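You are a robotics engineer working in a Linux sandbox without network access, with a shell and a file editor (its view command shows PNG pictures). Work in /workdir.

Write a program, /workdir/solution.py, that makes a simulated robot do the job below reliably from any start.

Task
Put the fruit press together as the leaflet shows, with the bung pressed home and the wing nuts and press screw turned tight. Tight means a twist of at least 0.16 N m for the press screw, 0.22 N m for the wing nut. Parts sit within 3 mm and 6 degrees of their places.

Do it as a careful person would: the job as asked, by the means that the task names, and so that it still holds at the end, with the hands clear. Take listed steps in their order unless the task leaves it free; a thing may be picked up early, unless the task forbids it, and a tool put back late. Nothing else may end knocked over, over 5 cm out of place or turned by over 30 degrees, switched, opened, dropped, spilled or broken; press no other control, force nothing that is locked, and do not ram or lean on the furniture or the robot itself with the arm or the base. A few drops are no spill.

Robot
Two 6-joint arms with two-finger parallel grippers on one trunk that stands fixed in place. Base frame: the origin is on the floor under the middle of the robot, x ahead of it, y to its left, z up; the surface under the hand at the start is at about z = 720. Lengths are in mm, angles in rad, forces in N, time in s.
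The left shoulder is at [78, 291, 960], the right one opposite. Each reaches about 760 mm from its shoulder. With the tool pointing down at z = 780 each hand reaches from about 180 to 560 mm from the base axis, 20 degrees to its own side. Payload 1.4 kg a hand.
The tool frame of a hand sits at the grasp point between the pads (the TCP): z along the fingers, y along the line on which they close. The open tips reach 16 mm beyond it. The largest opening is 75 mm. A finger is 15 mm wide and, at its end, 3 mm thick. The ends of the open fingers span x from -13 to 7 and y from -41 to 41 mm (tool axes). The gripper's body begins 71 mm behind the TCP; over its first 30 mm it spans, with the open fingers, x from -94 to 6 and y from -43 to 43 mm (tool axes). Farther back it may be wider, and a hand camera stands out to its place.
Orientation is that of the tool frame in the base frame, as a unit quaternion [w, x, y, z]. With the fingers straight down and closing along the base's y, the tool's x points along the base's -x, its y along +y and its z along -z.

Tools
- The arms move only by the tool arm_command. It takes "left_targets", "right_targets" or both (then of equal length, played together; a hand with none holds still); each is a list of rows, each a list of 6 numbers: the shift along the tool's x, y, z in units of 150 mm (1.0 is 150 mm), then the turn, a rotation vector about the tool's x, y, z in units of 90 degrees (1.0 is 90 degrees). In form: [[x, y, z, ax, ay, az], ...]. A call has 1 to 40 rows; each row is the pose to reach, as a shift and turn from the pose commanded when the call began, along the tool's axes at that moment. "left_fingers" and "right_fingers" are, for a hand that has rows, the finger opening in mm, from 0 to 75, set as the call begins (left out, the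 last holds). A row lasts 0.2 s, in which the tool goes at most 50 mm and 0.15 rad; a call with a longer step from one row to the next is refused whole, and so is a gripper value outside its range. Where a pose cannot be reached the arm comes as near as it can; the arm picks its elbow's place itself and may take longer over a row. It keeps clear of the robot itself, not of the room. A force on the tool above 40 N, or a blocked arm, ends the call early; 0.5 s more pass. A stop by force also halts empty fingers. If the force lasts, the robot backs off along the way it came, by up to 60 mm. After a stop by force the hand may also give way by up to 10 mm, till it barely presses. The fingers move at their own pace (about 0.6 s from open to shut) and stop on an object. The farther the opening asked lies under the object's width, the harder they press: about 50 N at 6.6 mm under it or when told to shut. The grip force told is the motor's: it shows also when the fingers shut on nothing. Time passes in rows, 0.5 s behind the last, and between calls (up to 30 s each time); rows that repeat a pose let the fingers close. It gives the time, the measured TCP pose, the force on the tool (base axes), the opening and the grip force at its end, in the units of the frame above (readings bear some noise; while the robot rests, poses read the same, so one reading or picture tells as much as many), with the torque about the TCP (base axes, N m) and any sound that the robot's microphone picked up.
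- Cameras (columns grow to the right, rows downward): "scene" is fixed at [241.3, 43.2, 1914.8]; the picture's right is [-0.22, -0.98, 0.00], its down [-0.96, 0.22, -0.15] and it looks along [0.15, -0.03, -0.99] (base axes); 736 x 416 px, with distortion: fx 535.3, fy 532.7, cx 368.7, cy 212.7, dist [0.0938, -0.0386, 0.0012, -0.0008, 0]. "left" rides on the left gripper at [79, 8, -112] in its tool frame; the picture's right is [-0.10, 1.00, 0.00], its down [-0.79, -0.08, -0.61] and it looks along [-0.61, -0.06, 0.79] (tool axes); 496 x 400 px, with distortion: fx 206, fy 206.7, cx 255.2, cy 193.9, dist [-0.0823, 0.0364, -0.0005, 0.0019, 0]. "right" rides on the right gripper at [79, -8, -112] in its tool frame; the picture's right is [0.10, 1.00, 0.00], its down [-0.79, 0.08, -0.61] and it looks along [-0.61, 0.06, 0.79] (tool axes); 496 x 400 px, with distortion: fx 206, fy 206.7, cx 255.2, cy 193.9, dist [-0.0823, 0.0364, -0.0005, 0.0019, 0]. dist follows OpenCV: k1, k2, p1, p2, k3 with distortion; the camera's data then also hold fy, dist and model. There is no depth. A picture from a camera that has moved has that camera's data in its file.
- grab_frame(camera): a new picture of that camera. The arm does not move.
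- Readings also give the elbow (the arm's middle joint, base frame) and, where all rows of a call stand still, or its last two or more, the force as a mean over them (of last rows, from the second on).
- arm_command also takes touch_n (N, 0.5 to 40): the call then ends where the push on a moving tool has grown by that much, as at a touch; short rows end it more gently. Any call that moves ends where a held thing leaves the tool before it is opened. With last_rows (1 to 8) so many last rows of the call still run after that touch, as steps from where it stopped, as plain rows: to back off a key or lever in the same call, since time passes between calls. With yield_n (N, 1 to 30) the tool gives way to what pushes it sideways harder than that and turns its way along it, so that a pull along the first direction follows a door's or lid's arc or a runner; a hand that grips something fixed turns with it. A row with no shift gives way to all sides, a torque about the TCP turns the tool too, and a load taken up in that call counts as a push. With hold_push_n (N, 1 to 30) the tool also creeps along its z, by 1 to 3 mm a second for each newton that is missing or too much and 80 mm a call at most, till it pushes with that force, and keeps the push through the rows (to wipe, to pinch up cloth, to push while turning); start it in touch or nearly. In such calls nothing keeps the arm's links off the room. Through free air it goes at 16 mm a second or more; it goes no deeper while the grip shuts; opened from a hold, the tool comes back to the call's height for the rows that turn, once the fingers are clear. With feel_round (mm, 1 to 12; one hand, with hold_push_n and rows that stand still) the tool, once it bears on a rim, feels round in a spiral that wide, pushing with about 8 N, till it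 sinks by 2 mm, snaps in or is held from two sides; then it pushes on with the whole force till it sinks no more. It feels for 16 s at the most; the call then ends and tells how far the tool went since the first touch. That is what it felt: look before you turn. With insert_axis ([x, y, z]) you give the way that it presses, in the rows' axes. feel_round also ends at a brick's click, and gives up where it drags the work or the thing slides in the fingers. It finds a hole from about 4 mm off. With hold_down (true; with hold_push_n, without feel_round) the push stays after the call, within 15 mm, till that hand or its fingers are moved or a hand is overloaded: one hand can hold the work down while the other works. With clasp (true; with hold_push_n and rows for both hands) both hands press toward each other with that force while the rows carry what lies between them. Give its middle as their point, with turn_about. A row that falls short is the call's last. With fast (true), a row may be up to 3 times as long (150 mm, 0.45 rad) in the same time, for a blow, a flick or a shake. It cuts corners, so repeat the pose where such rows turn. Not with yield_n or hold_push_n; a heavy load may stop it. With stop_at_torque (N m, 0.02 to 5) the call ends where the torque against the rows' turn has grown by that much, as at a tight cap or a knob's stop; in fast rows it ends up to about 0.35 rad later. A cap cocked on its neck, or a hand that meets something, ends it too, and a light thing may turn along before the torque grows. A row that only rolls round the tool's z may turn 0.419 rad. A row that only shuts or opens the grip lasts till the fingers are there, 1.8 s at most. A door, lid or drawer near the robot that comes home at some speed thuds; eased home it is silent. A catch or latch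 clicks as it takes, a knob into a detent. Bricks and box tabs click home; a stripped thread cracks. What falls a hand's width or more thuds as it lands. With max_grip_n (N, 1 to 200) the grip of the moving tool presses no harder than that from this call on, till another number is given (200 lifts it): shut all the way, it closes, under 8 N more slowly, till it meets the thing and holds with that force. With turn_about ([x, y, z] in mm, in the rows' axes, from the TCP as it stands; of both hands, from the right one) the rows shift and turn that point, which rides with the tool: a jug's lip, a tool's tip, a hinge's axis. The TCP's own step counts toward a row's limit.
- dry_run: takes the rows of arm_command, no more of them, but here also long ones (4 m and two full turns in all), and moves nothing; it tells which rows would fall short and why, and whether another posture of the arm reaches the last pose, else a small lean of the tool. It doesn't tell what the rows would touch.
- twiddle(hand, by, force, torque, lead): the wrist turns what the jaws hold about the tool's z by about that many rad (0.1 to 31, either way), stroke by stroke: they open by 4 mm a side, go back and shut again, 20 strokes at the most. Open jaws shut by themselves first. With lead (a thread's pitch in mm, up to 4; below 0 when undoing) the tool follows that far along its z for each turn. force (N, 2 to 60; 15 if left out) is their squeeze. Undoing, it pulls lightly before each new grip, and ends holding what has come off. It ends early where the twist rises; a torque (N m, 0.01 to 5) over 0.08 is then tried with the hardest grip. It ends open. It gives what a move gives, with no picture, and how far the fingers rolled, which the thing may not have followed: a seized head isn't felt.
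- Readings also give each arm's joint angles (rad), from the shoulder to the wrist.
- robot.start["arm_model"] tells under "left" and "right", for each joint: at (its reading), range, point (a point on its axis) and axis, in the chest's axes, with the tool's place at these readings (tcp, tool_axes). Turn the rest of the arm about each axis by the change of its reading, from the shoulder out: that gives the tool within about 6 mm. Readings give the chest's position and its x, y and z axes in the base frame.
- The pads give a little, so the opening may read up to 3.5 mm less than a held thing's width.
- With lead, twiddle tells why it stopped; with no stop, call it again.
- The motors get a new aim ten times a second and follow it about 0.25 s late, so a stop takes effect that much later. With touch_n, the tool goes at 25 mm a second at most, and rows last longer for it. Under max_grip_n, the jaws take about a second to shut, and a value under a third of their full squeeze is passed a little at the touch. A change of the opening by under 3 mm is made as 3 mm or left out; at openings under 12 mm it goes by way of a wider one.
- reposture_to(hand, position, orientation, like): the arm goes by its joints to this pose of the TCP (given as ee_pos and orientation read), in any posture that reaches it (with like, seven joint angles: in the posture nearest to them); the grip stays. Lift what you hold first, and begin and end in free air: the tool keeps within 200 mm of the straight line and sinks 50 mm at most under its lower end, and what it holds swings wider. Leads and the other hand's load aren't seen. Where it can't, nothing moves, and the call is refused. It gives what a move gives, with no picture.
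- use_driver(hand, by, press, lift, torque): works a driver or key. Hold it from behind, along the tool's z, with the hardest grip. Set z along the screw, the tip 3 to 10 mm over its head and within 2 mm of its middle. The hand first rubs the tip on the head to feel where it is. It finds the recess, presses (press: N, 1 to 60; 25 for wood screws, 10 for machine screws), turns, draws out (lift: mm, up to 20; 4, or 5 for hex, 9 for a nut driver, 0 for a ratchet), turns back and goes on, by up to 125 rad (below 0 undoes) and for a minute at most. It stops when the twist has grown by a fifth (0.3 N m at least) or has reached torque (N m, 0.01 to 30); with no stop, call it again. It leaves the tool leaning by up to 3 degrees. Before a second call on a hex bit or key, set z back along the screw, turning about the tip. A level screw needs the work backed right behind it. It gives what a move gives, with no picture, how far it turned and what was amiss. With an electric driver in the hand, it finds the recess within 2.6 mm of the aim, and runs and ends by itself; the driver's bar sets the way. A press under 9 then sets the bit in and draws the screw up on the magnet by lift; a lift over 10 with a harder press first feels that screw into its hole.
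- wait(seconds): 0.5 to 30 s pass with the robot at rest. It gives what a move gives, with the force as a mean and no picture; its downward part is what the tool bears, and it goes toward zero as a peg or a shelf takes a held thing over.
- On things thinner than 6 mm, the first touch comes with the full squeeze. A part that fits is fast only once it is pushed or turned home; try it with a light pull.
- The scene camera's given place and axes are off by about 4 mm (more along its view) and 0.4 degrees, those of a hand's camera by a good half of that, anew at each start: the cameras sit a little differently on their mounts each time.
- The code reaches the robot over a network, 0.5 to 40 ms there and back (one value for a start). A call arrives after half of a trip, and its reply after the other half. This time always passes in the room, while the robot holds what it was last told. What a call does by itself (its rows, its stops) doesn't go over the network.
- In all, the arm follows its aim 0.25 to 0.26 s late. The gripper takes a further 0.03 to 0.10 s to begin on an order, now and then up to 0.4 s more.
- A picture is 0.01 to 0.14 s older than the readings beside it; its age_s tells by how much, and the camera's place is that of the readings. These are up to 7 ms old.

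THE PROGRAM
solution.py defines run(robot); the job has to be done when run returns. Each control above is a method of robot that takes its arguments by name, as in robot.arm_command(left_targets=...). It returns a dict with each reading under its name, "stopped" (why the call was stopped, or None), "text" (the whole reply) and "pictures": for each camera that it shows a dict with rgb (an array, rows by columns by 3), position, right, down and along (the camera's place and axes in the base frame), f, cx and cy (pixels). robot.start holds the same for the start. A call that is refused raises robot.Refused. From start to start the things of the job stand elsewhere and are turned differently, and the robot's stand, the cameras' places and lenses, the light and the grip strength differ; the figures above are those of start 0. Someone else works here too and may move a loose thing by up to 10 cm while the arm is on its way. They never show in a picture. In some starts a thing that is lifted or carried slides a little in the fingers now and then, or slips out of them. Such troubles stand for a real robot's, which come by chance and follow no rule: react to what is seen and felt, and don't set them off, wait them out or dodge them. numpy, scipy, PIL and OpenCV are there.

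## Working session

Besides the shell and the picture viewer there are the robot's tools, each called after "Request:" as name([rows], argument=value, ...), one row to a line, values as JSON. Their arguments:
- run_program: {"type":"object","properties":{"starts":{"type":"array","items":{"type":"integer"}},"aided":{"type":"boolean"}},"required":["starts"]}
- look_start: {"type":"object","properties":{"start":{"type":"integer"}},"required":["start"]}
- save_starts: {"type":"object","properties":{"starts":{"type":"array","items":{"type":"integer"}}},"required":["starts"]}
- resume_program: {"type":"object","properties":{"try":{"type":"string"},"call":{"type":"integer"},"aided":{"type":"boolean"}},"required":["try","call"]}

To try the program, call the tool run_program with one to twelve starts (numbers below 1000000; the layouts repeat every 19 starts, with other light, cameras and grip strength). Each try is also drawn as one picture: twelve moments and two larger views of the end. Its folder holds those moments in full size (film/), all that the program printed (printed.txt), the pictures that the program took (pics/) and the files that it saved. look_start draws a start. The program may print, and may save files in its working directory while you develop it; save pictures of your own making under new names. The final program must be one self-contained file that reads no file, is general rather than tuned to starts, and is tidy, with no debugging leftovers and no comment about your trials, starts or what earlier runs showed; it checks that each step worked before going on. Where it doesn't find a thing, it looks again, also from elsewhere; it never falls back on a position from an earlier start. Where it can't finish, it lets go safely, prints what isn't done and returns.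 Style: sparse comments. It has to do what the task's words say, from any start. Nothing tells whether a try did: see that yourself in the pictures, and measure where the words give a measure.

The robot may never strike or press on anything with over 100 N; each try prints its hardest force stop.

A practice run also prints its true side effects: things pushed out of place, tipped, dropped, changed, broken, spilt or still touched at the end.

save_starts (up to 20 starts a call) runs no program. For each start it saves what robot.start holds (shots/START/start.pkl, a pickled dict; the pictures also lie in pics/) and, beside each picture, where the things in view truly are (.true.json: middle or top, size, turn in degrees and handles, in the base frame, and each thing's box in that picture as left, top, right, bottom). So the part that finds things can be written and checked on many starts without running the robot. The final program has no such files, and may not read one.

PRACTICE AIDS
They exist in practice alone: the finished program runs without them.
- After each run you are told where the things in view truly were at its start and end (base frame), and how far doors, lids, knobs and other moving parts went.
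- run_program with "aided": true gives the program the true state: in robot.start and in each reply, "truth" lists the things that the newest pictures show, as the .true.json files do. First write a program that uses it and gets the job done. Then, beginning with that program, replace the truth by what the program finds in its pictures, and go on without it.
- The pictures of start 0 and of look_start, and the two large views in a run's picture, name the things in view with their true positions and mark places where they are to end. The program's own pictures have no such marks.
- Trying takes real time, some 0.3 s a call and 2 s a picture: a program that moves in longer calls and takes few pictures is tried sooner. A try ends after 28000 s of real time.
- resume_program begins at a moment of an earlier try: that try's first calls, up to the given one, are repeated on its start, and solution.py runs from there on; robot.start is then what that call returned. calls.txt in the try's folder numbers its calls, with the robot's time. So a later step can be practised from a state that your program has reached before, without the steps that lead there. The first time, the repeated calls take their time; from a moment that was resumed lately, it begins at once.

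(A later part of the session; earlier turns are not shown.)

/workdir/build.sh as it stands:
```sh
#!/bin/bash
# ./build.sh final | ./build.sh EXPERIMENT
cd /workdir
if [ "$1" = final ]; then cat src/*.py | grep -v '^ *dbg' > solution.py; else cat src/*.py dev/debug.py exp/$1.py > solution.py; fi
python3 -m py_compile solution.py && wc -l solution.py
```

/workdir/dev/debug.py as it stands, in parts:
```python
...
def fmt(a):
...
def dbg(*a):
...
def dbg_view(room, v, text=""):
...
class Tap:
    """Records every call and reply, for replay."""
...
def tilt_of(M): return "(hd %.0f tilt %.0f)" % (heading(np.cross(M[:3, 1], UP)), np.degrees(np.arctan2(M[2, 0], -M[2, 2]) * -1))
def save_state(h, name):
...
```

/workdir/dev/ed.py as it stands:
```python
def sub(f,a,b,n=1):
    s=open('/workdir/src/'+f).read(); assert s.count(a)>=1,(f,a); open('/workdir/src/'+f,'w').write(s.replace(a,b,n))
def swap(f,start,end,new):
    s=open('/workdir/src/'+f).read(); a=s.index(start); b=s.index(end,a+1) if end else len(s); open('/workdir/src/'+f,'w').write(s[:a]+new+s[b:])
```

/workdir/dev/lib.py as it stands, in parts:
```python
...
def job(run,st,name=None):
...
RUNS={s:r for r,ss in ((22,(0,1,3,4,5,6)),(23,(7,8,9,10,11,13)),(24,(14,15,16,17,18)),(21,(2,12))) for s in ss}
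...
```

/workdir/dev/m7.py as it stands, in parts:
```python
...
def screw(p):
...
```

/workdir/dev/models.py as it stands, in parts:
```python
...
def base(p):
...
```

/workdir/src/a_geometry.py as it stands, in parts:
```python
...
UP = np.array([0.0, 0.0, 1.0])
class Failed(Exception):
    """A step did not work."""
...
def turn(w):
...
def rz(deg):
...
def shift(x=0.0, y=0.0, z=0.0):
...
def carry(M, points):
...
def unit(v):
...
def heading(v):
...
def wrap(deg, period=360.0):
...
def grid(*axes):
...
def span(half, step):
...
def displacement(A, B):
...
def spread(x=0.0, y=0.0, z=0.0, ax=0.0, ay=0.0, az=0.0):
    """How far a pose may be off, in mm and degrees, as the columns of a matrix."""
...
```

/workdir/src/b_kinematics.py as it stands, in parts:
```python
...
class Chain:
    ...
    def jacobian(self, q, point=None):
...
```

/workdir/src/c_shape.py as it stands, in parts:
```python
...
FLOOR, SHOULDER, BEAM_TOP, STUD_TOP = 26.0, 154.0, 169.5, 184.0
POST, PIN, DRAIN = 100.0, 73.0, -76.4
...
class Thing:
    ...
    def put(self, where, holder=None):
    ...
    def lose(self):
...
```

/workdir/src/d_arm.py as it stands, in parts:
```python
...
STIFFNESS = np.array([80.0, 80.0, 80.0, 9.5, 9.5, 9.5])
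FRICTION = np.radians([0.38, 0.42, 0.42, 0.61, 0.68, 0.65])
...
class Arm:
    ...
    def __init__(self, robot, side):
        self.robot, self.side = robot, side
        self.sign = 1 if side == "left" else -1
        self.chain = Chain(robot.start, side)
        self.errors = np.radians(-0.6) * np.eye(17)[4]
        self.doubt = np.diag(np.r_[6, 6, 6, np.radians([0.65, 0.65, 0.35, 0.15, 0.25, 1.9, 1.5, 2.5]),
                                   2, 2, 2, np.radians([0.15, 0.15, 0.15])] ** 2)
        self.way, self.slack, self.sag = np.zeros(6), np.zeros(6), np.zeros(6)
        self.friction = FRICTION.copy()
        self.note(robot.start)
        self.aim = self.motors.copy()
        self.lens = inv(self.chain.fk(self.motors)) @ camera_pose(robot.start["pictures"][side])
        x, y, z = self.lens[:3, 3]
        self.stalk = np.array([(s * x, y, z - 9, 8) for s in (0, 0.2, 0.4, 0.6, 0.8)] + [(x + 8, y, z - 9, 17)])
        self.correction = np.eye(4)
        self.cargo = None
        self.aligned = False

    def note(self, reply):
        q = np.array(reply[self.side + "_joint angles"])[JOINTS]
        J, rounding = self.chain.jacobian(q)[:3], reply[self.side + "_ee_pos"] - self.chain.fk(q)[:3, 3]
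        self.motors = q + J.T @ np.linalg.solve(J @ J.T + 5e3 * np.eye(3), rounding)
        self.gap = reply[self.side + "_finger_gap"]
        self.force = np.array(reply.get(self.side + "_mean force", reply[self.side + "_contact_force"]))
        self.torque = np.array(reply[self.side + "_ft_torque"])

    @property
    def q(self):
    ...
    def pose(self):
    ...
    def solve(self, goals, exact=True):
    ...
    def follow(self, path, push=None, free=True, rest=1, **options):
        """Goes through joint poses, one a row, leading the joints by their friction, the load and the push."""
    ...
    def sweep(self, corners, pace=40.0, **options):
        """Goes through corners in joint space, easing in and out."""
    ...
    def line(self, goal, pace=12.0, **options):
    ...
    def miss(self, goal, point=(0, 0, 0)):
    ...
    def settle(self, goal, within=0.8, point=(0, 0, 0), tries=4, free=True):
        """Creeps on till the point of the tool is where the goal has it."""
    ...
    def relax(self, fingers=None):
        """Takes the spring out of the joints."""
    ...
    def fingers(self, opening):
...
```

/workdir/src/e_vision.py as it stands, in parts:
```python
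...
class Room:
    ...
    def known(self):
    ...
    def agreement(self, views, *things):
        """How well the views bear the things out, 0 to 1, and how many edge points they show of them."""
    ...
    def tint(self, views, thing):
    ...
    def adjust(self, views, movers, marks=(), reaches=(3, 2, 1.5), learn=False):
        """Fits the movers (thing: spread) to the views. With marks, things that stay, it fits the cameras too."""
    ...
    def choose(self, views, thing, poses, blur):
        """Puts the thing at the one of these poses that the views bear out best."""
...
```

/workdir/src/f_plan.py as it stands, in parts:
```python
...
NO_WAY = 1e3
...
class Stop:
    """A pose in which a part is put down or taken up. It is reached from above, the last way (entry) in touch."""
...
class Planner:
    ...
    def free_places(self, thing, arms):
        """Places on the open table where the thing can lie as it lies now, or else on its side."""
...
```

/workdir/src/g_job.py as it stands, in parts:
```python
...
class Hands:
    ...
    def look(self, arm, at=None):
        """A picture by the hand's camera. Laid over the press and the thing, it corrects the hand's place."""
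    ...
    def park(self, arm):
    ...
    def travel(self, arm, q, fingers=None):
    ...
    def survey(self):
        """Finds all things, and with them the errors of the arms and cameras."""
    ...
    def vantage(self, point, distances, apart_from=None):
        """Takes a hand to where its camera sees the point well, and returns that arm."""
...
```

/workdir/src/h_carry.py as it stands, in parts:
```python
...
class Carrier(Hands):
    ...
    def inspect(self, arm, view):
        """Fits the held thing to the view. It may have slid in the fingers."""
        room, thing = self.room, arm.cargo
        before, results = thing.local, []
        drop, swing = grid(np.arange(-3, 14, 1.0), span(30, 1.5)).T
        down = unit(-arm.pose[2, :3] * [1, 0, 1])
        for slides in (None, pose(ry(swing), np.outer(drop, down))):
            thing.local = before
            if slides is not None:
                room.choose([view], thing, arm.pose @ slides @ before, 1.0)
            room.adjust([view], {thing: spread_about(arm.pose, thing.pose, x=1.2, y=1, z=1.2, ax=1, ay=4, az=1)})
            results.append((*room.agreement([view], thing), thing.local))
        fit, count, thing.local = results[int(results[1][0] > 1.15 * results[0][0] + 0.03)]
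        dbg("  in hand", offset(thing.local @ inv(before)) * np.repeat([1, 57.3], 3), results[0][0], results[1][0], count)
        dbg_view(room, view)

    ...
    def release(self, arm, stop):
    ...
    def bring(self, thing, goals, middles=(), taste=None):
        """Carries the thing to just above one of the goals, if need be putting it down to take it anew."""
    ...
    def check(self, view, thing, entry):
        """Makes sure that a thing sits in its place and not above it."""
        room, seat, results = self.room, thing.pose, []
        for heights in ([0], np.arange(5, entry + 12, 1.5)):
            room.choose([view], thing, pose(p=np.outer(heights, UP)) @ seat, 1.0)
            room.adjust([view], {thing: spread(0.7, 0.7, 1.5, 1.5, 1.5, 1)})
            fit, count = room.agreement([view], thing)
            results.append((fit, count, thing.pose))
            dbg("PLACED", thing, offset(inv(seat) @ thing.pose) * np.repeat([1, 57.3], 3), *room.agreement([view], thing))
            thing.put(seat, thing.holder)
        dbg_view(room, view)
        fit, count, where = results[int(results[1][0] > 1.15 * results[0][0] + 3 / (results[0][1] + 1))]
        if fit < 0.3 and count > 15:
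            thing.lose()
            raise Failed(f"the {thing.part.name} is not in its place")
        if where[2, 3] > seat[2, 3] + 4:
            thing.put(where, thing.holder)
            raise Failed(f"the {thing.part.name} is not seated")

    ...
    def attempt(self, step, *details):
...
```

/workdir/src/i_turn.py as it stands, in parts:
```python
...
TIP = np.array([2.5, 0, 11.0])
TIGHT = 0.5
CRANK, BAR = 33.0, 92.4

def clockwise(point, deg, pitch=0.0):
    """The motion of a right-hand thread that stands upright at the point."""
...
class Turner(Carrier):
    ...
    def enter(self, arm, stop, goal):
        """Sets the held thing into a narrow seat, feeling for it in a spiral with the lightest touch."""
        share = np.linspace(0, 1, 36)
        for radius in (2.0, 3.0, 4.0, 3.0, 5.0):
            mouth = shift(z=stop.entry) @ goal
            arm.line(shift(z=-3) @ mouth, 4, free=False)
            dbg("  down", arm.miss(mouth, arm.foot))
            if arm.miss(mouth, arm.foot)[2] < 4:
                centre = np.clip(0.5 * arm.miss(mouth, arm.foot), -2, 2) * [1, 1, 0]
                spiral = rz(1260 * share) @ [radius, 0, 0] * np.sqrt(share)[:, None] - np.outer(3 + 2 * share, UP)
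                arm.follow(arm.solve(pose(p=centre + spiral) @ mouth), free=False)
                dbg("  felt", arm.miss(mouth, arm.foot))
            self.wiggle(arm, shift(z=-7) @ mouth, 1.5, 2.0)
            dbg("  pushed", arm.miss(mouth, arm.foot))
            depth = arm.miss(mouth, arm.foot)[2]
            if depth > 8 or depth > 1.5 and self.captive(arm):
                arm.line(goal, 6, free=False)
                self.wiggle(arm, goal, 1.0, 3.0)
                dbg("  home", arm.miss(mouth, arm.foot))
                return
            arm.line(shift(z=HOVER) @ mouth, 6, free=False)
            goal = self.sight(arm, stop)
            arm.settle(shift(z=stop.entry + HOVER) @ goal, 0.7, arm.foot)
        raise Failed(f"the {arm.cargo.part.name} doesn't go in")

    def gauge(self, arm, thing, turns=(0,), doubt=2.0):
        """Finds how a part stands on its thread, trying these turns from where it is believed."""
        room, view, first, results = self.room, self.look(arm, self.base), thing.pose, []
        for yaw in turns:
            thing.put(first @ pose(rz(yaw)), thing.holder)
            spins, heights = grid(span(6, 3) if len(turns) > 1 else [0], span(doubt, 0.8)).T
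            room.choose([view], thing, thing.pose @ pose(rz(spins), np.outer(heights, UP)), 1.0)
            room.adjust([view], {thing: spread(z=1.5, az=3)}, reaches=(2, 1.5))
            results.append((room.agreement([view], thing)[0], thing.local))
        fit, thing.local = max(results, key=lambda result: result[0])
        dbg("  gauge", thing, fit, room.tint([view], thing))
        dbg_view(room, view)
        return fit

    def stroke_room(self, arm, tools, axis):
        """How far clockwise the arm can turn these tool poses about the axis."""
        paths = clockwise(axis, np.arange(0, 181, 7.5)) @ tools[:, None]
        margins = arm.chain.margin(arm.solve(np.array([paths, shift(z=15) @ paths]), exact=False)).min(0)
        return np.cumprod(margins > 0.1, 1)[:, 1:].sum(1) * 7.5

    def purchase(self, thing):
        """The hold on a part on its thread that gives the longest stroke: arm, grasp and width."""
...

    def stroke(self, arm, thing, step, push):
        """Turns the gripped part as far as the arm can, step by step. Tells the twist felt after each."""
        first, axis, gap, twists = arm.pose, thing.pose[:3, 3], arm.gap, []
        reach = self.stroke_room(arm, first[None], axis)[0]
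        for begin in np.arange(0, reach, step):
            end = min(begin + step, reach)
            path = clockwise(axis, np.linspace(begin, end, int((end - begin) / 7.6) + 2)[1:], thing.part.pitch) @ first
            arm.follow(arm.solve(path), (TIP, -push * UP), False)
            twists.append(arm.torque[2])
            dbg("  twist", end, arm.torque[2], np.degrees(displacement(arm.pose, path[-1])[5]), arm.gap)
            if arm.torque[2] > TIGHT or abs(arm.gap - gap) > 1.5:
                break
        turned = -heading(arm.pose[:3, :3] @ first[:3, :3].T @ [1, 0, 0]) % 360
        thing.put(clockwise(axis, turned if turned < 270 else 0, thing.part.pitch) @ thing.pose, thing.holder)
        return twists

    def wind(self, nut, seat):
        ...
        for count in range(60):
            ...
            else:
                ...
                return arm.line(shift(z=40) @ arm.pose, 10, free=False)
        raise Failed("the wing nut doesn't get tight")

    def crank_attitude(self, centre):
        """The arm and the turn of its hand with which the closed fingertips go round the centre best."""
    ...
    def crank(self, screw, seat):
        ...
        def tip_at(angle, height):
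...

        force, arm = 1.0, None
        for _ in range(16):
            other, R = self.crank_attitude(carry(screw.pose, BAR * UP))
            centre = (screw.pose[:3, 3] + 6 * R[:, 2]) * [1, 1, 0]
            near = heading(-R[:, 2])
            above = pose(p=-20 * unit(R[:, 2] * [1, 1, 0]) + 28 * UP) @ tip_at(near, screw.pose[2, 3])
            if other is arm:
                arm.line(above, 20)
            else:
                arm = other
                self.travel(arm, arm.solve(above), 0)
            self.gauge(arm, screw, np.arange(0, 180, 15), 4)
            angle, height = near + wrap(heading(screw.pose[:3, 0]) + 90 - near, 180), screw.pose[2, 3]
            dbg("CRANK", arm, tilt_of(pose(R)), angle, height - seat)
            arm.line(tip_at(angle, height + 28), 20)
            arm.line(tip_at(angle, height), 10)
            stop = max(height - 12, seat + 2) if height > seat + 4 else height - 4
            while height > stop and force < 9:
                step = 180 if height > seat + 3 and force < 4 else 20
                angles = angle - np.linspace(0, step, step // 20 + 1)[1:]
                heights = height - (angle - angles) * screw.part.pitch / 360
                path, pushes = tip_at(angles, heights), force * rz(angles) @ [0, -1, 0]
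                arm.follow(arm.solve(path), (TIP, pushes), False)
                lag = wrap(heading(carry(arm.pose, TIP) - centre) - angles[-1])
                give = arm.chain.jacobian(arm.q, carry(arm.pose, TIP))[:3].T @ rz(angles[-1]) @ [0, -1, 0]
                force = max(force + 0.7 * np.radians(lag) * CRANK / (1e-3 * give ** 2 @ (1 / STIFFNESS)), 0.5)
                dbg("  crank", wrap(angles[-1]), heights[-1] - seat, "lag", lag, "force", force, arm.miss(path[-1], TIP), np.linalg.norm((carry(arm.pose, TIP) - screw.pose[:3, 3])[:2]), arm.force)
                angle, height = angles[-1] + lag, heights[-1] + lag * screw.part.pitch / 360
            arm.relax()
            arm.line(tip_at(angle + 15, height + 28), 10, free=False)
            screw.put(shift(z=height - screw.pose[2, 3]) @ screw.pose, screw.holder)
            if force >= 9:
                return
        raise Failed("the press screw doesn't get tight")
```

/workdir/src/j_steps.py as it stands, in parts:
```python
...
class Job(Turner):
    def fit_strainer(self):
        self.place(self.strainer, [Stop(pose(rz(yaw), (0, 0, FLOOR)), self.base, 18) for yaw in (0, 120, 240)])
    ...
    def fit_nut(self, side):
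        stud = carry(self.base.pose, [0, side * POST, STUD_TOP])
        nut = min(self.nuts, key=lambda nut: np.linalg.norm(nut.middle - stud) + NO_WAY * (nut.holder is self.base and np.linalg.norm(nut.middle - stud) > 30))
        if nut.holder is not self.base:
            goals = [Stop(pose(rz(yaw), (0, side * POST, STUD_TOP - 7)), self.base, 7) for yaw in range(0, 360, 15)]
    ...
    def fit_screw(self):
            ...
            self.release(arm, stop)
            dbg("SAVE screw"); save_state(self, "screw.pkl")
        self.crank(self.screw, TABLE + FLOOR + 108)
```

```bash
cd /workdir; grep -v 'weigh\|camera' runs/033_start15/log.txt | cut -c1-130 | awk 'NR>12' | head -150 | grep -v 'twist' | head -70; echo ...; grep twist runs/033_start15/log.txt | cut -d' ' -f6- | tr '\n' ';' | cut -c1-1500; cd dev; python3 -c "
from lib import *
for s in range(19):
    h=job(RUNS[s],s,'survey'); print(s,fmt(h.base.pose),fmt(h.bung),*[fmt(n) for n in h.nuts])
" | sed 's/ slant [0-9.]*//g; s/wing nut/N/g'
```

```text
176/46 277   pushed [-3.91  0.75 -7.69]
178/47 278   in hand [-0.08  0.07 -0.01 -0.03  0.37 -0.11] 0.64 0.65 57
183/47 285   down [-1.79 -0.37 -7.89]
184/47 289   pushed [-1.56 -0.33 -5.6 ]
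186/48 290   in hand [ 0.11 -0.11  0.01  0.06 -0.12 -0.07] 0.65 0.65 58
187/48 292   down [-2.15 -1.8  -8.51]
188/48 297   pushed [-2.95 -3.17 -7.15]
190/49 298   in hand [-0.17 -0.02 -0.1   0.09  0.12  0.14] 0.66 0.67 57
195/49 305   down [-2.13  0.21 -7.78]
196/49 309   pushed [-2.02 -0.97 -6.35]
198/50 311   in hand [ 0.12  0.18 -0.12 -0.05 -0.03 -0.13] 0.68 0.68 58
203/50 317   down [1.12 0.4  1.86]
204/50 321   pushed [1.27 0.55 3.93]
206/50 323   play [-0.02  0.93 -0.25]
211/51 328 PLACED wing nut[495.4 200.0 896.9 yaw 89.4 slant 0.3] [-0.12  0.17  0.15 -0.09  0.31 -0.37] 0.74 51
211/51 328 PLACED wing nut[495.7 200.5 907.9 yaw 89.7 slant 1.3] [ 0.37 -0.15 11.12  1.28 -0.02 -0.05] 0.32 73
212/51 330 STROKE left (hd -0 tilt 15) 40
215/52 341   gauge wing nut[495.5 200.1 897.0 yaw 90.1 slant 0.0] 0.51 0.22
218/52 345   gap 38.90 [ 0.09  2.15 -0.75]
220/52 350 STROKE left (hd -7 tilt 15) 16.80
222/53 353   gauge wing nut[495.5 200.1 895.3 yaw -7.7 slant 0.0] 0.58 0.37
224/53 356   gap 15.90 [ 0.45 -0.86  0.55]
226/53 360 STROKE left (hd -7 tilt 15) 40
228/54 364   gauge wing nut[495.5 200.1 895.1 yaw -97.3 slant 0.0] 0.56 0.27
230/54 367   gap 38.90 [ 0.97 -0.6  -1.82]
232/54 371 STROKE left (hd 1 tilt 15) 16.80
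234/55 374   gauge wing nut[495.5 200.1 895.0 yaw -179.4 slant 0.0] 0.58 0.48
236/55 378   gap 15.90 [-0.46 -0.95 -1.72]
238/55 382 STROKE left (hd -6 tilt 15) 40
240/56 386   gauge wing nut[495.5 200.1 894.4 yaw 83.3 slant 0.0] 0.58 0.27
242/56 389   gap 38.90 [ 0.    0.66 -0.55]
244/56 393 STROKE left (hd -6 tilt 15) 16.80
246/57 397   gauge wing nut[495.5 200.1 894.2 yaw -5.9 slant 0.0] 0.63 0.39
248/57 399   gap 15.90 [ 0.66  0.97 -1.73]
250/57 404 STROKE left (hd -5 tilt 15) 40
252/58 407   gauge wing nut[495.5 200.1 893.8 yaw -96.1 slant 0.0] 0.58 0.26
254/58 411   gap 38.90 [-0.12  0.63  0.77]
256/58 415 STROKE left (hd -5 tilt 15) 16.80
258/59 418   gauge wing nut[495.5 200.1 894.0 yaw 174.9 slant 0.0] 0.55 0.49
260/59 421   gap 15.90 [ 0.43 -0.66 -0.53]
262/59 425 STROKE left (hd -4 tilt 15) 40
264/60 428   gauge wing nut[495.5 200.1 893.4 yaw 84.5 slant 0.0] 0.64 0.31
268/60 434   gap 38.90 [-0.12  1.12 -0.27]
270/60 438 STROKE left (hd -5 tilt 15) 16.80
272/61 441   gauge wing nut[495.5 200.1 892.6 yaw -5.3 slant 0.0] 0.54 0.39
274/61 444   gap 15.90 [-0.01 -0.1  -0.35]
276/61 448 STROKE left (hd -5 tilt 15) 40
278/62 452   gauge wing nut[495.5 200.1 892.2 yaw -94.9 slant 0.0] 0.57 0.24
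280/62 454   gap 38.90 [ 0.38 -0.27 -1.2 ]
282/62 458 STROKE left (hd -4 tilt 15) 16.80
284/63 462   gauge wing nut[495.5 200.1 892.7 yaw 175.8 slant 0.0] 0.56 0.54
286/63 465   gap 15.90 [1.2  2.01 1.38]
288/63 469 STROKE left (hd 79 tilt 15) 16.80
288/63 469 FAILED the way is out of reach
288/63 469 STROKE left (hd 79 tilt 15) 16.80
290/64 476   gauge wing nut[495.5 200.1 891.1 yaw 78.7 slant 0.0] 0.50 0.33
293/64 480   gap 15.90 [-0.55 -0.8  -1.16]
295/64 487 STROKE left (hd 80 tilt 15) 16.80
295/64 487 FAILED the way is out of reach
295/64 487 STROKE left (hd 80 tilt 15) 16.80
297/65 494   gauge wing nut[495.5 200.1 892.0 yaw -100.1 slant 0.0] 0.46 0.43
299/65 497   gap 15.70 [-0.28 -1.    0.94]
301/65 504 STROKE left (hd 81 tilt 15) 16.80
301/65 504 FAILED the way is out of reach
301/65 504 STROKE left (hd 81 tilt 15) 16.80
303/66 510   gauge wing nut[495.5 200.1 891.5 yaw 80.4 slant 0.0] 0.47 0.31
306/66 514   gap 15.90 [-0.46  0.08 -0.26]
308/66 521 STROKE left (hd 82 tilt 15) 16.80
308/66 521 FAILED the way is out of reach
308/66 521 STROKE left (hd 82 tilt 15) 16.80
...
97.50 0.02 -0.70 38.90;90.00 0.03 -0.48 15.90;82.50 0.05 -0.67 38.90;97.50 0.07 -0.83 15.90;90.00 0.07 -0.53 38.90;90.00 0.01 -0.47 15.90;90.00 0.05 -0.99 38.90;90.00 0.08 -0.66 15.90;90.00 0.06 -0.50 38.90;90.00 0.06 -0.55 15.90;90.00 0.06 -0.62 38.90;97.50 0.05 -0.39 15.90;180.00 0.11 -0.79 15.90;180.00 0.06 -0.77 15.70;180.00 0.07 -1.25 15.90;180.00 0.04 -0.70 15.90;12.00 0.05 -0.39 15.90;24.00 0.08 -0.64 15.90;36.00 0.03 -0.67 15.90;48.00 0.07 -0.56 15.90;60.00 0.08 -0.44 15.90;72.00 0.03 -0.62 15.90;84.00 0.08 -0.31 15.90;96.00 0.08 -0.80 15.90;108.00 0.06 -0.50 15.90;120.00 0.04 -0.63 15.90;132.00 0.07 -0.70 15.90;144.00 0.11 -0.39 15.90;156.00 0.11 -0.42 15.90;168.00 0.07 -0.74 15.90;180.00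 0.04 -0.74 15.90;12.00 0.03 -0.51 15.90;24.00 0.07 -0.70 15.90;36.00 0.05 -0.57 15.90;48.00 0.09 -0.64 15.90;60.00 0.05 -0.62 15.90;72.00 0.06 -0.49 15.90;84.00 0.03 -0.50 15.90;96.00 0.07 -0.79 15.90;108.00 0.09 -0.37 15.90;120.00 0.04 -0.53 15.90;132.00 0.08 -0.44 15.90;144.00 0.08 -0.31 15.90;156.00 0.05 -0.28 15.90;168.00 0.04 -0.40 15.90;180.00 0.21 -1.12 15.70;
0 [492.1 104.0 719.7 yaw -0.1] bung[440.2 -137.4 729.1 yaw 114.4] N[401.6 -9.1 728.7 yaw 91.1] N[473.8 -33.4 728.5 yaw 69.4]
1 [497.6 -39.9 720.3 yaw 0.0] bung[612.0 -139.3 729.1 yaw -163.0] N[296.3 -225.8 728.6 yaw 151.2] N[337.6 -346.6 728.8 yaw 20.0]
2 [487.4 59.5 720.1 yaw 0.0] bung[302.9 -312.1 728.9 yaw -66.7] N[418.8 -88.1 728.7 yaw 112.3] N[440.2 -374.1 728.6 yaw -119.4]
3 [495.2 112.6 720.4 yaw 0.1] bung[578.1 -292.3 728.9 yaw 75.8] N[408.7 203.5 728.6 yaw 20.5] N[406.3 -108.3 728.7 yaw -36.9]
4 [497.5 14.1 720.0 yaw 0.3] bung[582.3 -72.9 729.2 yaw 10.2] N[403.4 -436.2 728.3 yaw 110.8] N[342.9 -368.2 728.4 yaw 2.2]
5 [492.6 10.2 720.3 yaw 0.1] bung[319.8 -123.4 729.3 yaw -152.5] N[649.2 -34.8 728.6 yaw -86.0] N[536.9 -107.2 728.5 yaw 176.2]
6 [493.3 11.1 720.8 yaw 0.1] bung[391.4 -381.7 728.8 yaw -61.5] N[343.6 -158.3 728.7 yaw -90.2] N[409.2 -169.5 728.9 yaw 4.1]
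7 [491.0 64.2 720.1 yaw 0.1] bung[473.3 -329.9 729.4 yaw 128.3] N[325.0 -143.5 728.7 yaw -129.0] N[288.1 63.7 728.8 yaw -96.3]
8 [487.8 109.6 720.3 yaw 0.0] bung[402.0 50.8 729.0 yaw -62.8] N[519.6 -17.5 728.6 yaw -34.4] N[319.6 -102.9 728.6 yaw -83.1]
9 [493.9 -36.1 720.3 yaw 0.3] bung[446.9 -386.3 729.0 yaw 91.4] N[551.8 -167.2 728.4 yaw -53.7] N[359.9 -261.0 728.5 yaw 15.1]
10 [493.3 59.0 719.8 yaw -2.0] bung[416.3 -64.2 729.0 yaw 137.6] N[311.4 -145.9 728.6 yaw 98.0] N[413.0 -387.5 728.4 yaw -110.9]
11 [500.2 106.5 720.2 yaw -0.2] bung[304.2 -163.2 729.0 yaw -70.6] N[382.3 95.2 728.7 yaw 94.4] N[373.9 -65.7 728.7 yaw 83.8]
12 [493.2 14.5 720.2 yaw 0.0] bung[736.2 -230.2 729.1 yaw -135.7] N[363.3 -408.1 728.6 yaw -176.6] N[726.0 -105.0 728.3 yaw -102.8]
13 [500.0 107.9 720.0 yaw -0.3] bung[675.7 -168.5 729.2 yaw -164.0] N[384.6 -299.1 728.8 yaw 68.9] N[470.2 -192.1 728.9 yaw -64.9]
14 [489.7 13.4 720.2 yaw 0.3] bung[297.5 -231.6 729.0 yaw 64.0] N[382.6 -235.6 728.6 yaw -161.7] N[441.8 -302.6 728.5 yaw 48.6]
15 [495.1 100.1 719.8 yaw -0.2] bung[400.1 4.9 729.4 yaw -2.7] N[385.0 -146.8 728.5 yaw 137.3] N[343.5 -335.6 728.8 yaw -71.2]
16 [492.3 11.4 719.9 yaw -0.1] bung[461.3 -397.3 729.3 yaw 170.5] N[410.8 -104.7 728.6 yaw 39.9] N[423.0 -161.3 728.6 yaw -20.2]
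17 [496.0 63.8 720.0 yaw 0.1] bung[?] N[492.3 -346.4 728.5 yaw -55.8] N[391.7 -158.9 728.7 yaw 151.4]
18 [490.1 -38.5 719.7 yaw -0.3] bung[573.9 -87.8 729.0 yaw -67.6] N[306.0 -418.1 728.6 yaw 20.6] N[446.3 78.5 728.6 yaw -29.3]
```

```bash
cd /workdir; grep -v 'weigh' runs/040_start15/log.txt | cut -c1-150; grep -v 'weigh\|camera' runs/038_start15/log.txt | cut -c1-150 | tail -42
```

```text
25/11 41 plan bung 7.33 carries 2 right tilts (hd -3 tilt 45) (hd -90 tilt 45) width 18 to [450.0 -314.2 729.0 yaw -90.0 slant 90.0]
27/12 48   camera [-0.12  0.7  -1.41] [-0.03  0.    0.05] 207.85 181.86 bung[398.8 5.4 729.4 yaw -3.7 slant 90.0]
27/12 48   alike [21.21 -2.65]
27/12 48   spot bung[398.8 5.4 729.4 yaw -3.8 slant 90.0] 0.85 35 0.75
29/13 50   camera [ 0.42  1.05 -2.  ] [-0.11 -0.01 -0.01] 179.94 179.77 bung[398.6 5.8 729.4 yaw -4.0 slant 90.0]
29/13 50   alike [18.    8.58]
29/13 50   spot bung[398.6 5.8 729.5 yaw -4.2 slant 90.0] 0.66 45 0.00
30/13 52   at grasp [0.17 0.56 0.9 ]
31/13 53   gap 15.40 18
34/14 59   in hand [ 0.06  0.03  0.08  0.02 -3.17  0.15] 0.44 0.50 39
35/14 63   settled [-0.61  0.74  1.32]
36/14 64   lower -2 [-0.75  0.56 -3.38] [-1.9 -0.3  4. ]
37/14 68   wiggle [ 0.36  0.98 -2.96] [ 0.3 -0.3  3.7]
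41/14 74 plan bung 3.49 carries 1 right tilts (hd -90 tilt -25) (hd -0 tilt 65) width 18 to [418.7 100.5 738.6 yaw -0.2 slant 0.0]
43/15 78   camera [-0.04 -0.16  0.07] [-0.02 -0.   -0.01] 31.74 32.50 bung[454.0 -312.1 729.0 yaw -89.2 slant 90.0]
43/15 78   alike [17.7   4.39]
43/15 78   spot bung[454.0 -312.1 729.0 yaw -89.2 slant 90.0] 0.58 56 0.81
45/16 80   camera [ 0.05 -0.3   0.27] [-0.02 -0.01 -0.01] 39.53 39.58 bung[454.0 -313.0 729.0 yaw -88.9 slant 90.0]
45/16 80   alike [24.48 -5.25]
45/16 80   spot bung[454.0 -312.9 729.0 yaw -88.8 slant 90.0] 0.69 57 0.42
50/16 86   at grasp [-0.54 -0.1  -2.15]
51/16 88   gap 15.70 18
54/17 96   camera [-1.33  2.29 -1.91] [-0.15  0.17  0.22] 82.55 140.25 {}
54/17 96   in hand [-1.27  0.58 -0.6  -0.19  0.91  0.13] 0.27 0.56 43
56/18 99   camera [-0.35  1.04 -2.59] [-0.11 -0.03  0.23] 150.72 149.13 {}
56/18 99   in hand [ 0.22 -0.21 -0.26  0.09  0.46 -0.11] 0.61 0.61 33
56/18 99   off [0.91 0.02 1.78]
58/18 102   settled [-0.11 -0.15  0.64]
58/18 102 SAVE hover
59/18 103 down [0.5  0.68 0.38]
60/19 103   camera [-0.59  1.43 -2.11] [-0.05  0.12  0.24] 115.71 116.04 {}
60/19 103   in hand [  0.76  -0.06   0.51   0.02 -11.38  -0.  ] 0.55 0.71 18
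60/19 103 seen [-5.75  0.36 -1.98]
61/19 108 wiggled [-0.25 -1.49  1.6 ]
62/19 112 wiggled [-0.69 -1.96  2.39]
64/19 114   play [-0.09  0.6  -0.6 ]
65/19 115 push 2 [-1.63 -0.64  2.73] 11.66 [-1.9  -2.61  3.85]
66/19 117 push 4 [-1.11 -0.99  3.27] 11.64 [-1.64 -2.57  5.85]
67/19 118 push 6 [-0.52 -0.59  4.41] 11.54 [-1.46 -1.81  7.35]
68/19 119 push 8 [ 0.15 -0.65  5.29] 11.44 [-0.41 -1.28  8.78]
69/19 121 push 11 [ 0.44 -0.09  5.99] 11.36 [0.95 0.36 9.91]
70/19 122 push 14 [0.9  0.84 7.72] 11.23 [-0.12  0.37 12.44]
71/19 123 push 17 [1.33 1.21 9.19] 11.10 [-0.51  0.69 14.77]
72/19 125 SOUND [('heard', 'snap')]
72/19 125 push 20 [ 2.25  0.61 13.12] 10.31 [ 0.36  0.97 16.04]
73/19 126 push 23 [ 4.03  2.23 15.78] 9.72 [ 1.76  0.22 17.95]
74/19 127 push 26 [ 4.53  2.86 16.51] 9.62 [ 2.56  0.48 20.4 ]
77/19 131 eased [ 0.18 -0.97  8.15]
81/20 134   camera [-0.75  1.11 -2.08] [0.07 0.19 0.19] 189.42 189.42 {}
81/20 134 PLACED bung[418.8 100.5 738.0 yaw -0.2 slant 1.2] [ 0.06 -0.   -0.59 -0.    1.23  0.  ] 0.45 27
81/20 134 PLACED bung[418.7 100.6 746.2 yaw -0.2 slant 0.3] [-0.01  0.1   7.63  0.26 -0.09 -0.  ] 0.08 32
526/82 781   play [-2.86  3.46  0.77]
528/83 783   in hand [-0.15 -0.13  0.12  0.19 -0.45  0.35] 0.56 0.52 73
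533/83 790   down [-3.47 -0.92  1.72]
534/83 798   felt [-2.32  3.02  6.48]
535/83 802   pushed [ 0.71  1.81 19.5 ]
537/83 804   play [-3.25  2.34  1.49]
539/83 810   home [ 0.96  2.46 38.43]
543/84 814 PLACED press screw[495.3 100.1 863.0 yaw 44.9 slant 0.6] [ 0.1  -0.1  -0.26 -0.3   0.5   0.17] 0.51 74
543/84 814 PLACED press screw[495.0 100.3 867.4 yaw 45.3 slant 0.5] [ 0.02  0.17  4.13 -0.04  0.49  0.5 ] 0.39 74
544/84 816 SAVE screw
547/85 825   gauge press screw[495.1 100.1 863.6 yaw 44.0 slant 0.0] 0.59 0.30
547/85 825 CRANK left (hd -20 tilt 25) 134.03 9.62
550/85 831   crank -45.97 8.12 lag 4.15 force 1.25 [-2.27 -1.17 -5.57] 36.19 [ 5.4 -0.4  2.7]
551/85 833   crank 138.17 6.65 lag 11.33 force 1.98 [ 0.08  7.48 -5.6 ] 26.14 [-2.1 -0.7  0.3]
552/85 836   crank -30.49 5.25 lag -12.18 force 1.26 [ 1.91  7.71 -6.64] 38.43 [-2.6  3.3  0.3]
553/85 838   crank 137.32 3.65 lag 5.80 force 1.64 [ 0.08  4.12 -5.01] 28.00 [-2.8 -1.4 -0.5]
554/85 841   crank -36.88 2.19 lag -5.59 force 1.31 [-0.51  4.83 -5.2 ] 38.84 [ 4.3 -1.6  1.6]
555/85 842   crank -62.46 1.98 lag -0.94 force 1.25 [-0.74  2.69 -4.93] 37.62 [2.  0.7 0.9]
559/86 846   gauge press screw[495.1 100.1 856.7 yaw 99.1 slant 0.0] 0.59 0.23
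559/86 846 CRANK left (hd -30 tilt 25) 189.14 2.73
562/86 851   crank 169.14 2.57 lag -15.22 force 0.50 [-3.15 -8.11  1.27] 30.05 [ 2.1 -2.1  0.8]
563/86 852   crank 133.92 2.27 lag -0.89 force 0.50 [ 0.64 -1.44  0.29] 32.07 [-6.4  1.9 -1.8]
564/86 853   crank 113.03 2.10 lag 6.84 force 0.90 [ 3.04  2.59 -0.39] 29.87 [-5.7  0.9 -1.5]
565/86 854   crank 99.87 1.99 lag -6.76 force 0.52 [-3.89 -0.08 -1.18] 31.33 [-4.7  0.6 -0.3]
566/86 855   crank 73.11 1.76 lag -6.22 force 0.50 [-3.34  1.27 -1.17] 32.74 [-3.6  1.4 -1.8]
567/86 856   crank 46.89 1.55 lag -2.03 force 0.50 [-1.64  0.02 -2.03] 34.88 [-4.2  2.9 -1.6]
568/86 856   crank 24.86 1.36 lag -1.85 force 0.50 [-2.35  0.16 -2.25] 36.66 [-4.7  1.9 -1.2]
569/86 857   crank 3.00 1.18 lag 0.75 force 0.55 [-1.78 -0.55 -2.11] 36.94 [-3.7  2.4 -1.6]
570/86 858   crank -16.24 1.02 lag 2.11 force 0.67 [-1.15 -0.97 -1.77] 36.30 [-5.3  2.9 -1.2]
571/86 859   crank -34.13 0.87 lag 0.53 force 0.70 [-0.56  0.01 -2.24] 36.00 [-3.6  3.5 -1. ]
572/86 860   crank -53.60 0.71 lag 5.42 force 1.02 [-2.46 -1.92 -2.51] 35.48 [ 4.3 -0.6  1.7]
573/86 861   crank -68.18 0.59 lag 1.84 force 1.13 [-1.27  0.25 -2.99] 35.79 [4.2 0.4 0.7]
574/86 862   crank -86.34 0.44 lag 0.27 force 1.15 [-0.13 -0.31 -3.59] 34.18 [ 5.  -1.9  1.9]
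575/86 863   crank -106.08 0.27 lag 13.45 force 1.92 [-7.65  0.79 -4.3 ] 33.77 [ 6.8 -1.9  0.8]
576/86 864   crank -112.63 0.22 lag 13.56 force 2.70 [-7.69  0.91 -4.34] 32.76 [ 9.  -2.9  0.5]
577/86 865   crank -119.07 0.16 lag 16.07 force 3.63 [-8.97  1.75 -4.38] 32.23 [ 9.2 -3.1 -0.5]
578/86 866   crank -123.00 0.13 lag 18.52 force 4.70 [-10.17   2.54  -4.13] 31.98 [ 9.5 -4.1  0.1]
579/86 867   crank -124.48 0.12 lag 18.27 force 5.76 [-10.02   2.57  -4.04] 31.70 [11.4 -4.7  0. ]
580/86 868   crank -126.21 0.10 lag 19.63 force 6.90 [-10.75   2.74  -3.79] 31.32 [11.1 -4.7  0.4]
581/86 869   crank -126.59 0.10 lag 18.72 force 7.98 [-10.32   2.51  -3.74] 31.11 [ 9.  -4.3  0.7]
582/86 870   crank -127.87 0.09 lag 15.20 force 8.86 [-8.76  1.47 -3.91] 30.26 [13.3 -5.5 -0.3]
583/86 871   crank -132.67 0.05 lag 13.17 force 9.62 [-7.86  1.37 -3.9 ] 29.58 [13.2 -6.   0.9]
```

```bash
cd /workdir; PYTHONPATH=dev python3 - <<'EOF'
from ed import *
sub('d_arm.py',"""        self.friction = FRICTION.copy()
        self.note""","""        self.friction, self.heard = FRICTION.copy(), []
        self.note""")
sub('d_arm.py',"""        self.torque = np.array(reply[self.side + "_ft_torque"])
""","""        self.torque = np.array(reply[self.side + "_ft_torque"])
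        self.heard += [reply["heard"]] if reply.get("heard") else []
""")
sub('h_carry.py',"results[1][0] > 1.15 * results[0][0] + 0.03)]","results[1][0] > 1.15 * results[0][0] + 3 / (results[0][1] + 1))]")
swap('i_turn.py',"    def gauge(self","    def stroke_room",'''    def press(self, arm, goal):
        """Presses the held thing down, harder and harder. Tells whether it snapped in."""
        arm.heard, force = [], 2.0
        while force < 44 and arm.force[2] < 32 and not arm.heard:
            force += 3
            arm.follow([arm.solve(goal)] * 2, (arm.foot, -force * UP), False)
            dbg("  press", force, arm.miss(goal, arm.foot), arm.force)
        arm.follow([arm.solve(goal)] * 5, (arm.foot, np.outer([-1.1, -1.1, -0.7, -0.4, -0.1], force * UP)), False)
        return bool(arm.heard)

    def gauge(self, arm, thing, turns=(0,), doubt=2.0):
        """Finds how a part stands on its thread, trying these turns from where it is believed."""
        room, view, first, results = self.room, self.look(arm, self.base), thing.pose, []
        for yaw in turns:
            thing.put(first @ pose(rz(yaw)), thing.holder)
            spins, heights = grid(span(6, 3) if len(turns) > 1 else [0], span(doubt, 0.8)).T
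            room.choose([view], thing, thing.pose @ pose(rz(spins), np.outer(heights, UP)), 1.0)
            room.adjust([view], {thing: spread(z=1.5, az=3)}, reaches=(2, 1.5))
            results.append((room.agreement([view], thing)[0], thing.local))
        fit, thing.local = max(results, key=lambda result: result[0])
        dbg("  gauge", thing, fit, room.tint([view], thing))
        dbg_view(room, view)
        return fit

    def regain(self, thing):
        """Looks from above at a part on its thread whose turn is no longer known."""
        arm = self.vantage(carry(thing.pose, thing.part.twists[0][0][:3, 3]), (130, 170, 220))
        if arm and self.gauge(arm, thing, np.arange(0, 180, 15), 4) < 0.25:
            thing.lose()
            raise Failed(f"the {thing.part.name} is not on its thread")

''')
swap('i_turn.py',"    def stroke(self","    def crank_attitude",'''    def stroke(self, arm, thing, step, push, running):
        """Turns the gripped part step by step, as far as the arm can. Tells the twist felt after each step."""
        first, axis, gap, angle, twists = arm.pose, thing.pose[:3, 3], arm.gap, 0.0, [running]
        reach = self.stroke_room(arm, first[None], axis)[0]
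        while angle < reach and abs(arm.gap - gap) < 1.5 and twists[-1] < running + 1.5 * TIGHT:
            end = min(angle + (step if twists[-1] < running + 0.1 else 5), reach)
            path = clockwise(axis, np.linspace(angle, end, int((end - angle) / 7.6) + 2)[1:], thing.part.pitch) @ first
            arm.follow(arm.solve(path), (TIP, -push * UP), False)
            angle = end
            twists.append(arm.torque[2])
            dbg("  twist", end, arm.torque[2], np.degrees(displacement(arm.pose, path[-1])[5]), arm.gap)
        turned = -heading(arm.pose[:3, :3] @ first[:3, :3].T @ [1, 0, 0]) % 360
        thing.put(clockwise(axis, turned if turned < 270 else 0, thing.part.pitch) @ thing.pose, thing.holder)
        return twists[1:]

    def wind(self, nut, seat):
        """Turns a nut down to the seat's height and tight, taking it by the tips and by the hub in turn."""
        history, finest = [], 180
        for _ in range(50):
            arm, grasp, width = self.purchase(nut)
            above = shift(z=12) @ nut.pose @ grasp
            dbg("STROKE", arm, tilt_of(above), width)
            if np.linalg.norm(arm.miss(above)) > 40:
                self.travel(arm, arm.solve(shift(z=20) @ above), 62)
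            else:
                back = wrap(heading(above[:3, 1]) - heading(arm.pose[:3, 1]) - 90) + 90
                arm.sweep(arm.solve(clockwise(nut.middle, back * np.linspace(0.9, 0, 10)) @ above), fingers=62)
            held, twists = self.gauge(arm, nut) > 0.25, []
            left, running = nut.pose[2, 3] - seat, np.median(history) if len(history) > 2 else 0.15
            if held:
                arm.line(nut.pose @ grasp, 8, free=False)
                arm.settle(nut.pose @ grasp, 1.5, TIP, 2, free=False)
                arm.relax(0)
                dbg("  gap", arm.gap, arm.miss(nut.pose @ grasp, TIP))
                held = abs(arm.gap + 1 - width) < 2
            if held:
                step = min(180 if left > 3 else 30 if left > 1.3 else 12, finest)
                twists = self.stroke(arm, nut, step, 3.0 * (left > 6), running)
                held = abs(arm.gap + 1 - width) < 2
                arm.relax()
            arm.fingers(62)
            tight = max(twists, default=0) > running + TIGHT
            if tight or not held:
                arm.line(shift(z=40) @ arm.pose, 10, free=False)
                self.regain(nut)
                finest = 5 if twists and left < 2 else finest
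            if tight and nut.pose[2, 3] < seat + 2:
                return
            history += twists * (left > 0.8)
        raise Failed("the wing nut doesn't get tight")

''')
sub('i_turn.py',"TIGHT = 0.5\n","TIGHT = 0.3\n")
swap('i_turn.py',"        force, arm = 1.0, None",None,'''        force, arm = 1.0, None
        for _ in range(16):
            other, R = self.crank_attitude(carry(screw.pose, BAR * UP))
            centre = (screw.pose[:3, 3] + 6 * R[:, 2]) * [1, 1, 0]
            near = heading(-R[:, 2])
            above = pose(p=-20 * unit(R[:, 2] * [1, 1, 0]) + 28 * UP) @ tip_at(near, screw.pose[2, 3])
            if other is arm:
                arm.line(above, 20)
            else:
                arm = other
                self.travel(arm, arm.solve(above), 0)
            if self.gauge(arm, screw, np.arange(0, 180, 15), 4) < 0.25:
                screw.lose()
                raise Failed("the press screw is not on its thread")
            angle, height = near + wrap(heading(screw.pose[:3, 0]) + 90 - near, 180), screw.pose[2, 3]
            if force >= TIGHT_PUSH and height < seat + 2.5:
                return
            dbg("CRANK", arm, tilt_of(pose(R)), angle, height - seat)
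            arm.line(tip_at(angle, height + 28), 20)
            arm.line(tip_at(angle, height), 10)
            force, sink, stop = 1.0, 0.0, max(height - 12, seat + 2) if height > seat + 4 else height - 4
            while height > stop and force < TIGHT_PUSH:
                step = 180 if height > seat + 3 and force < 4 else 20
                angles = angle - np.linspace(0, step, step // 20 + 1)[1:]
                heights = height - (angle - angles) * screw.part.pitch / 360
                path, pushes = tip_at(angles, heights), force * rz(angles) @ [0, -1, 0]
                arm.follow(arm.solve(shift(z=sink) @ path), (TIP, pushes), False)
                lag = wrap(heading(carry(arm.pose, TIP) - centre) - angles[-1])
                give = arm.chain.jacobian(arm.q, carry(arm.pose, TIP))[:3].T @ rz(angles[-1]) @ [0, -1, 0]
                force = max(force + 0.7 * np.radians(lag) * CRANK / (1e-3 * give ** 2 @ (1 / STIFFNESS)), 0.5)
                sink = np.clip(sink + 0.5 * arm.miss(path[-1], TIP)[2], -8, 4)
                dbg("  crank", wrap(angles[-1]), heights[-1] - seat, "lag", lag, "force", force, arm.miss(path[-1], TIP), np.linalg.norm((carry(arm.pose, TIP) - screw.pose[:3, 3])[:2]), arm.force)
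                angle, height = angles[-1] + lag, heights[-1] + lag * screw.part.pitch / 360
            arm.relax()
            arm.line(tip_at(angle + 15, height + 28), 10, free=False)
            screw.put(shift(z=height - screw.pose[2, 3]) @ screw.pose, screw.holder)
        raise Failed("the press screw doesn't get tight")
''')
sub('i_turn.py',"TIGHT = 0.3\n","TIGHT, TIGHT_PUSH = 0.3, 9.0\n")
sub('j_steps.py',"""    def fit_strainer(self):""","""    def fit_bung(self):
        goals = [Stop(pose(rz(yaw), (DRAIN, 0, FLOOR - 7.2)), self.base, 7.2) for yaw in (0, 120, 240)]
        arm, stop, goal = self.bring(self.bung, goals, self.planner.free_places(self.bung, self.arms))
        snapped = self.press(arm, self.enter(arm, stop, goal))
        self.release(arm, stop)
        if not snapped:
            raise Failed("the bung doesn't snap home")

    def fit_strainer(self):""")
sub('i_turn.py',"""                dbg("  home", arm.miss(mouth, arm.foot))
                return
""","""                dbg("  home", arm.miss(mouth, arm.foot))
                return goal
""")
sub('j_steps.py',"""        nut = min(self.nuts, key=lambda nut: np.linalg.norm(nut.middle - stud) + NO_WAY * (nut.holder is self.base and np.linalg.norm(nut.middle - stud) > 30))
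""","""        spare = [nut for nut in self.nuts if nut.holder is not self.base or np.linalg.norm(nut.middle - stud) < 30]
        nut = min(spare, key=lambda nut: np.linalg.norm(nut.middle - stud) * (nut.holder is None))
""")
sub('j_steps.py',"""            dbg("SAVE screw"); save_state(self, "screw.pkl")
""","")
EOF
cat > exp/e9.py <<'EOF'

def run(robot):
    h=Job(Tap(robot)); h.survey(); save_state(h,'survey.pkl')
    try:
        for name,step in (('bung',(h.fit_bung,)),('strainer',(h.fit_strainer,)),('cage',(h.fit_cage,)),('ram',(h.fit_ram,)),('beam',(h.fit_beam,)),('nut1',(h.fit_nut,1)),('nut2',(h.fit_nut,-1)),('screw',(h.fit_screw,))):
            h.attempt(*step); dbg('SAVE',name); save_state(h,name+'.pkl')
        for a in h.arms: h.park(a)
        print('done')
    except Failed as e: print(e)
EOF
./build.sh e9
```

```text
2271 solution.py
```

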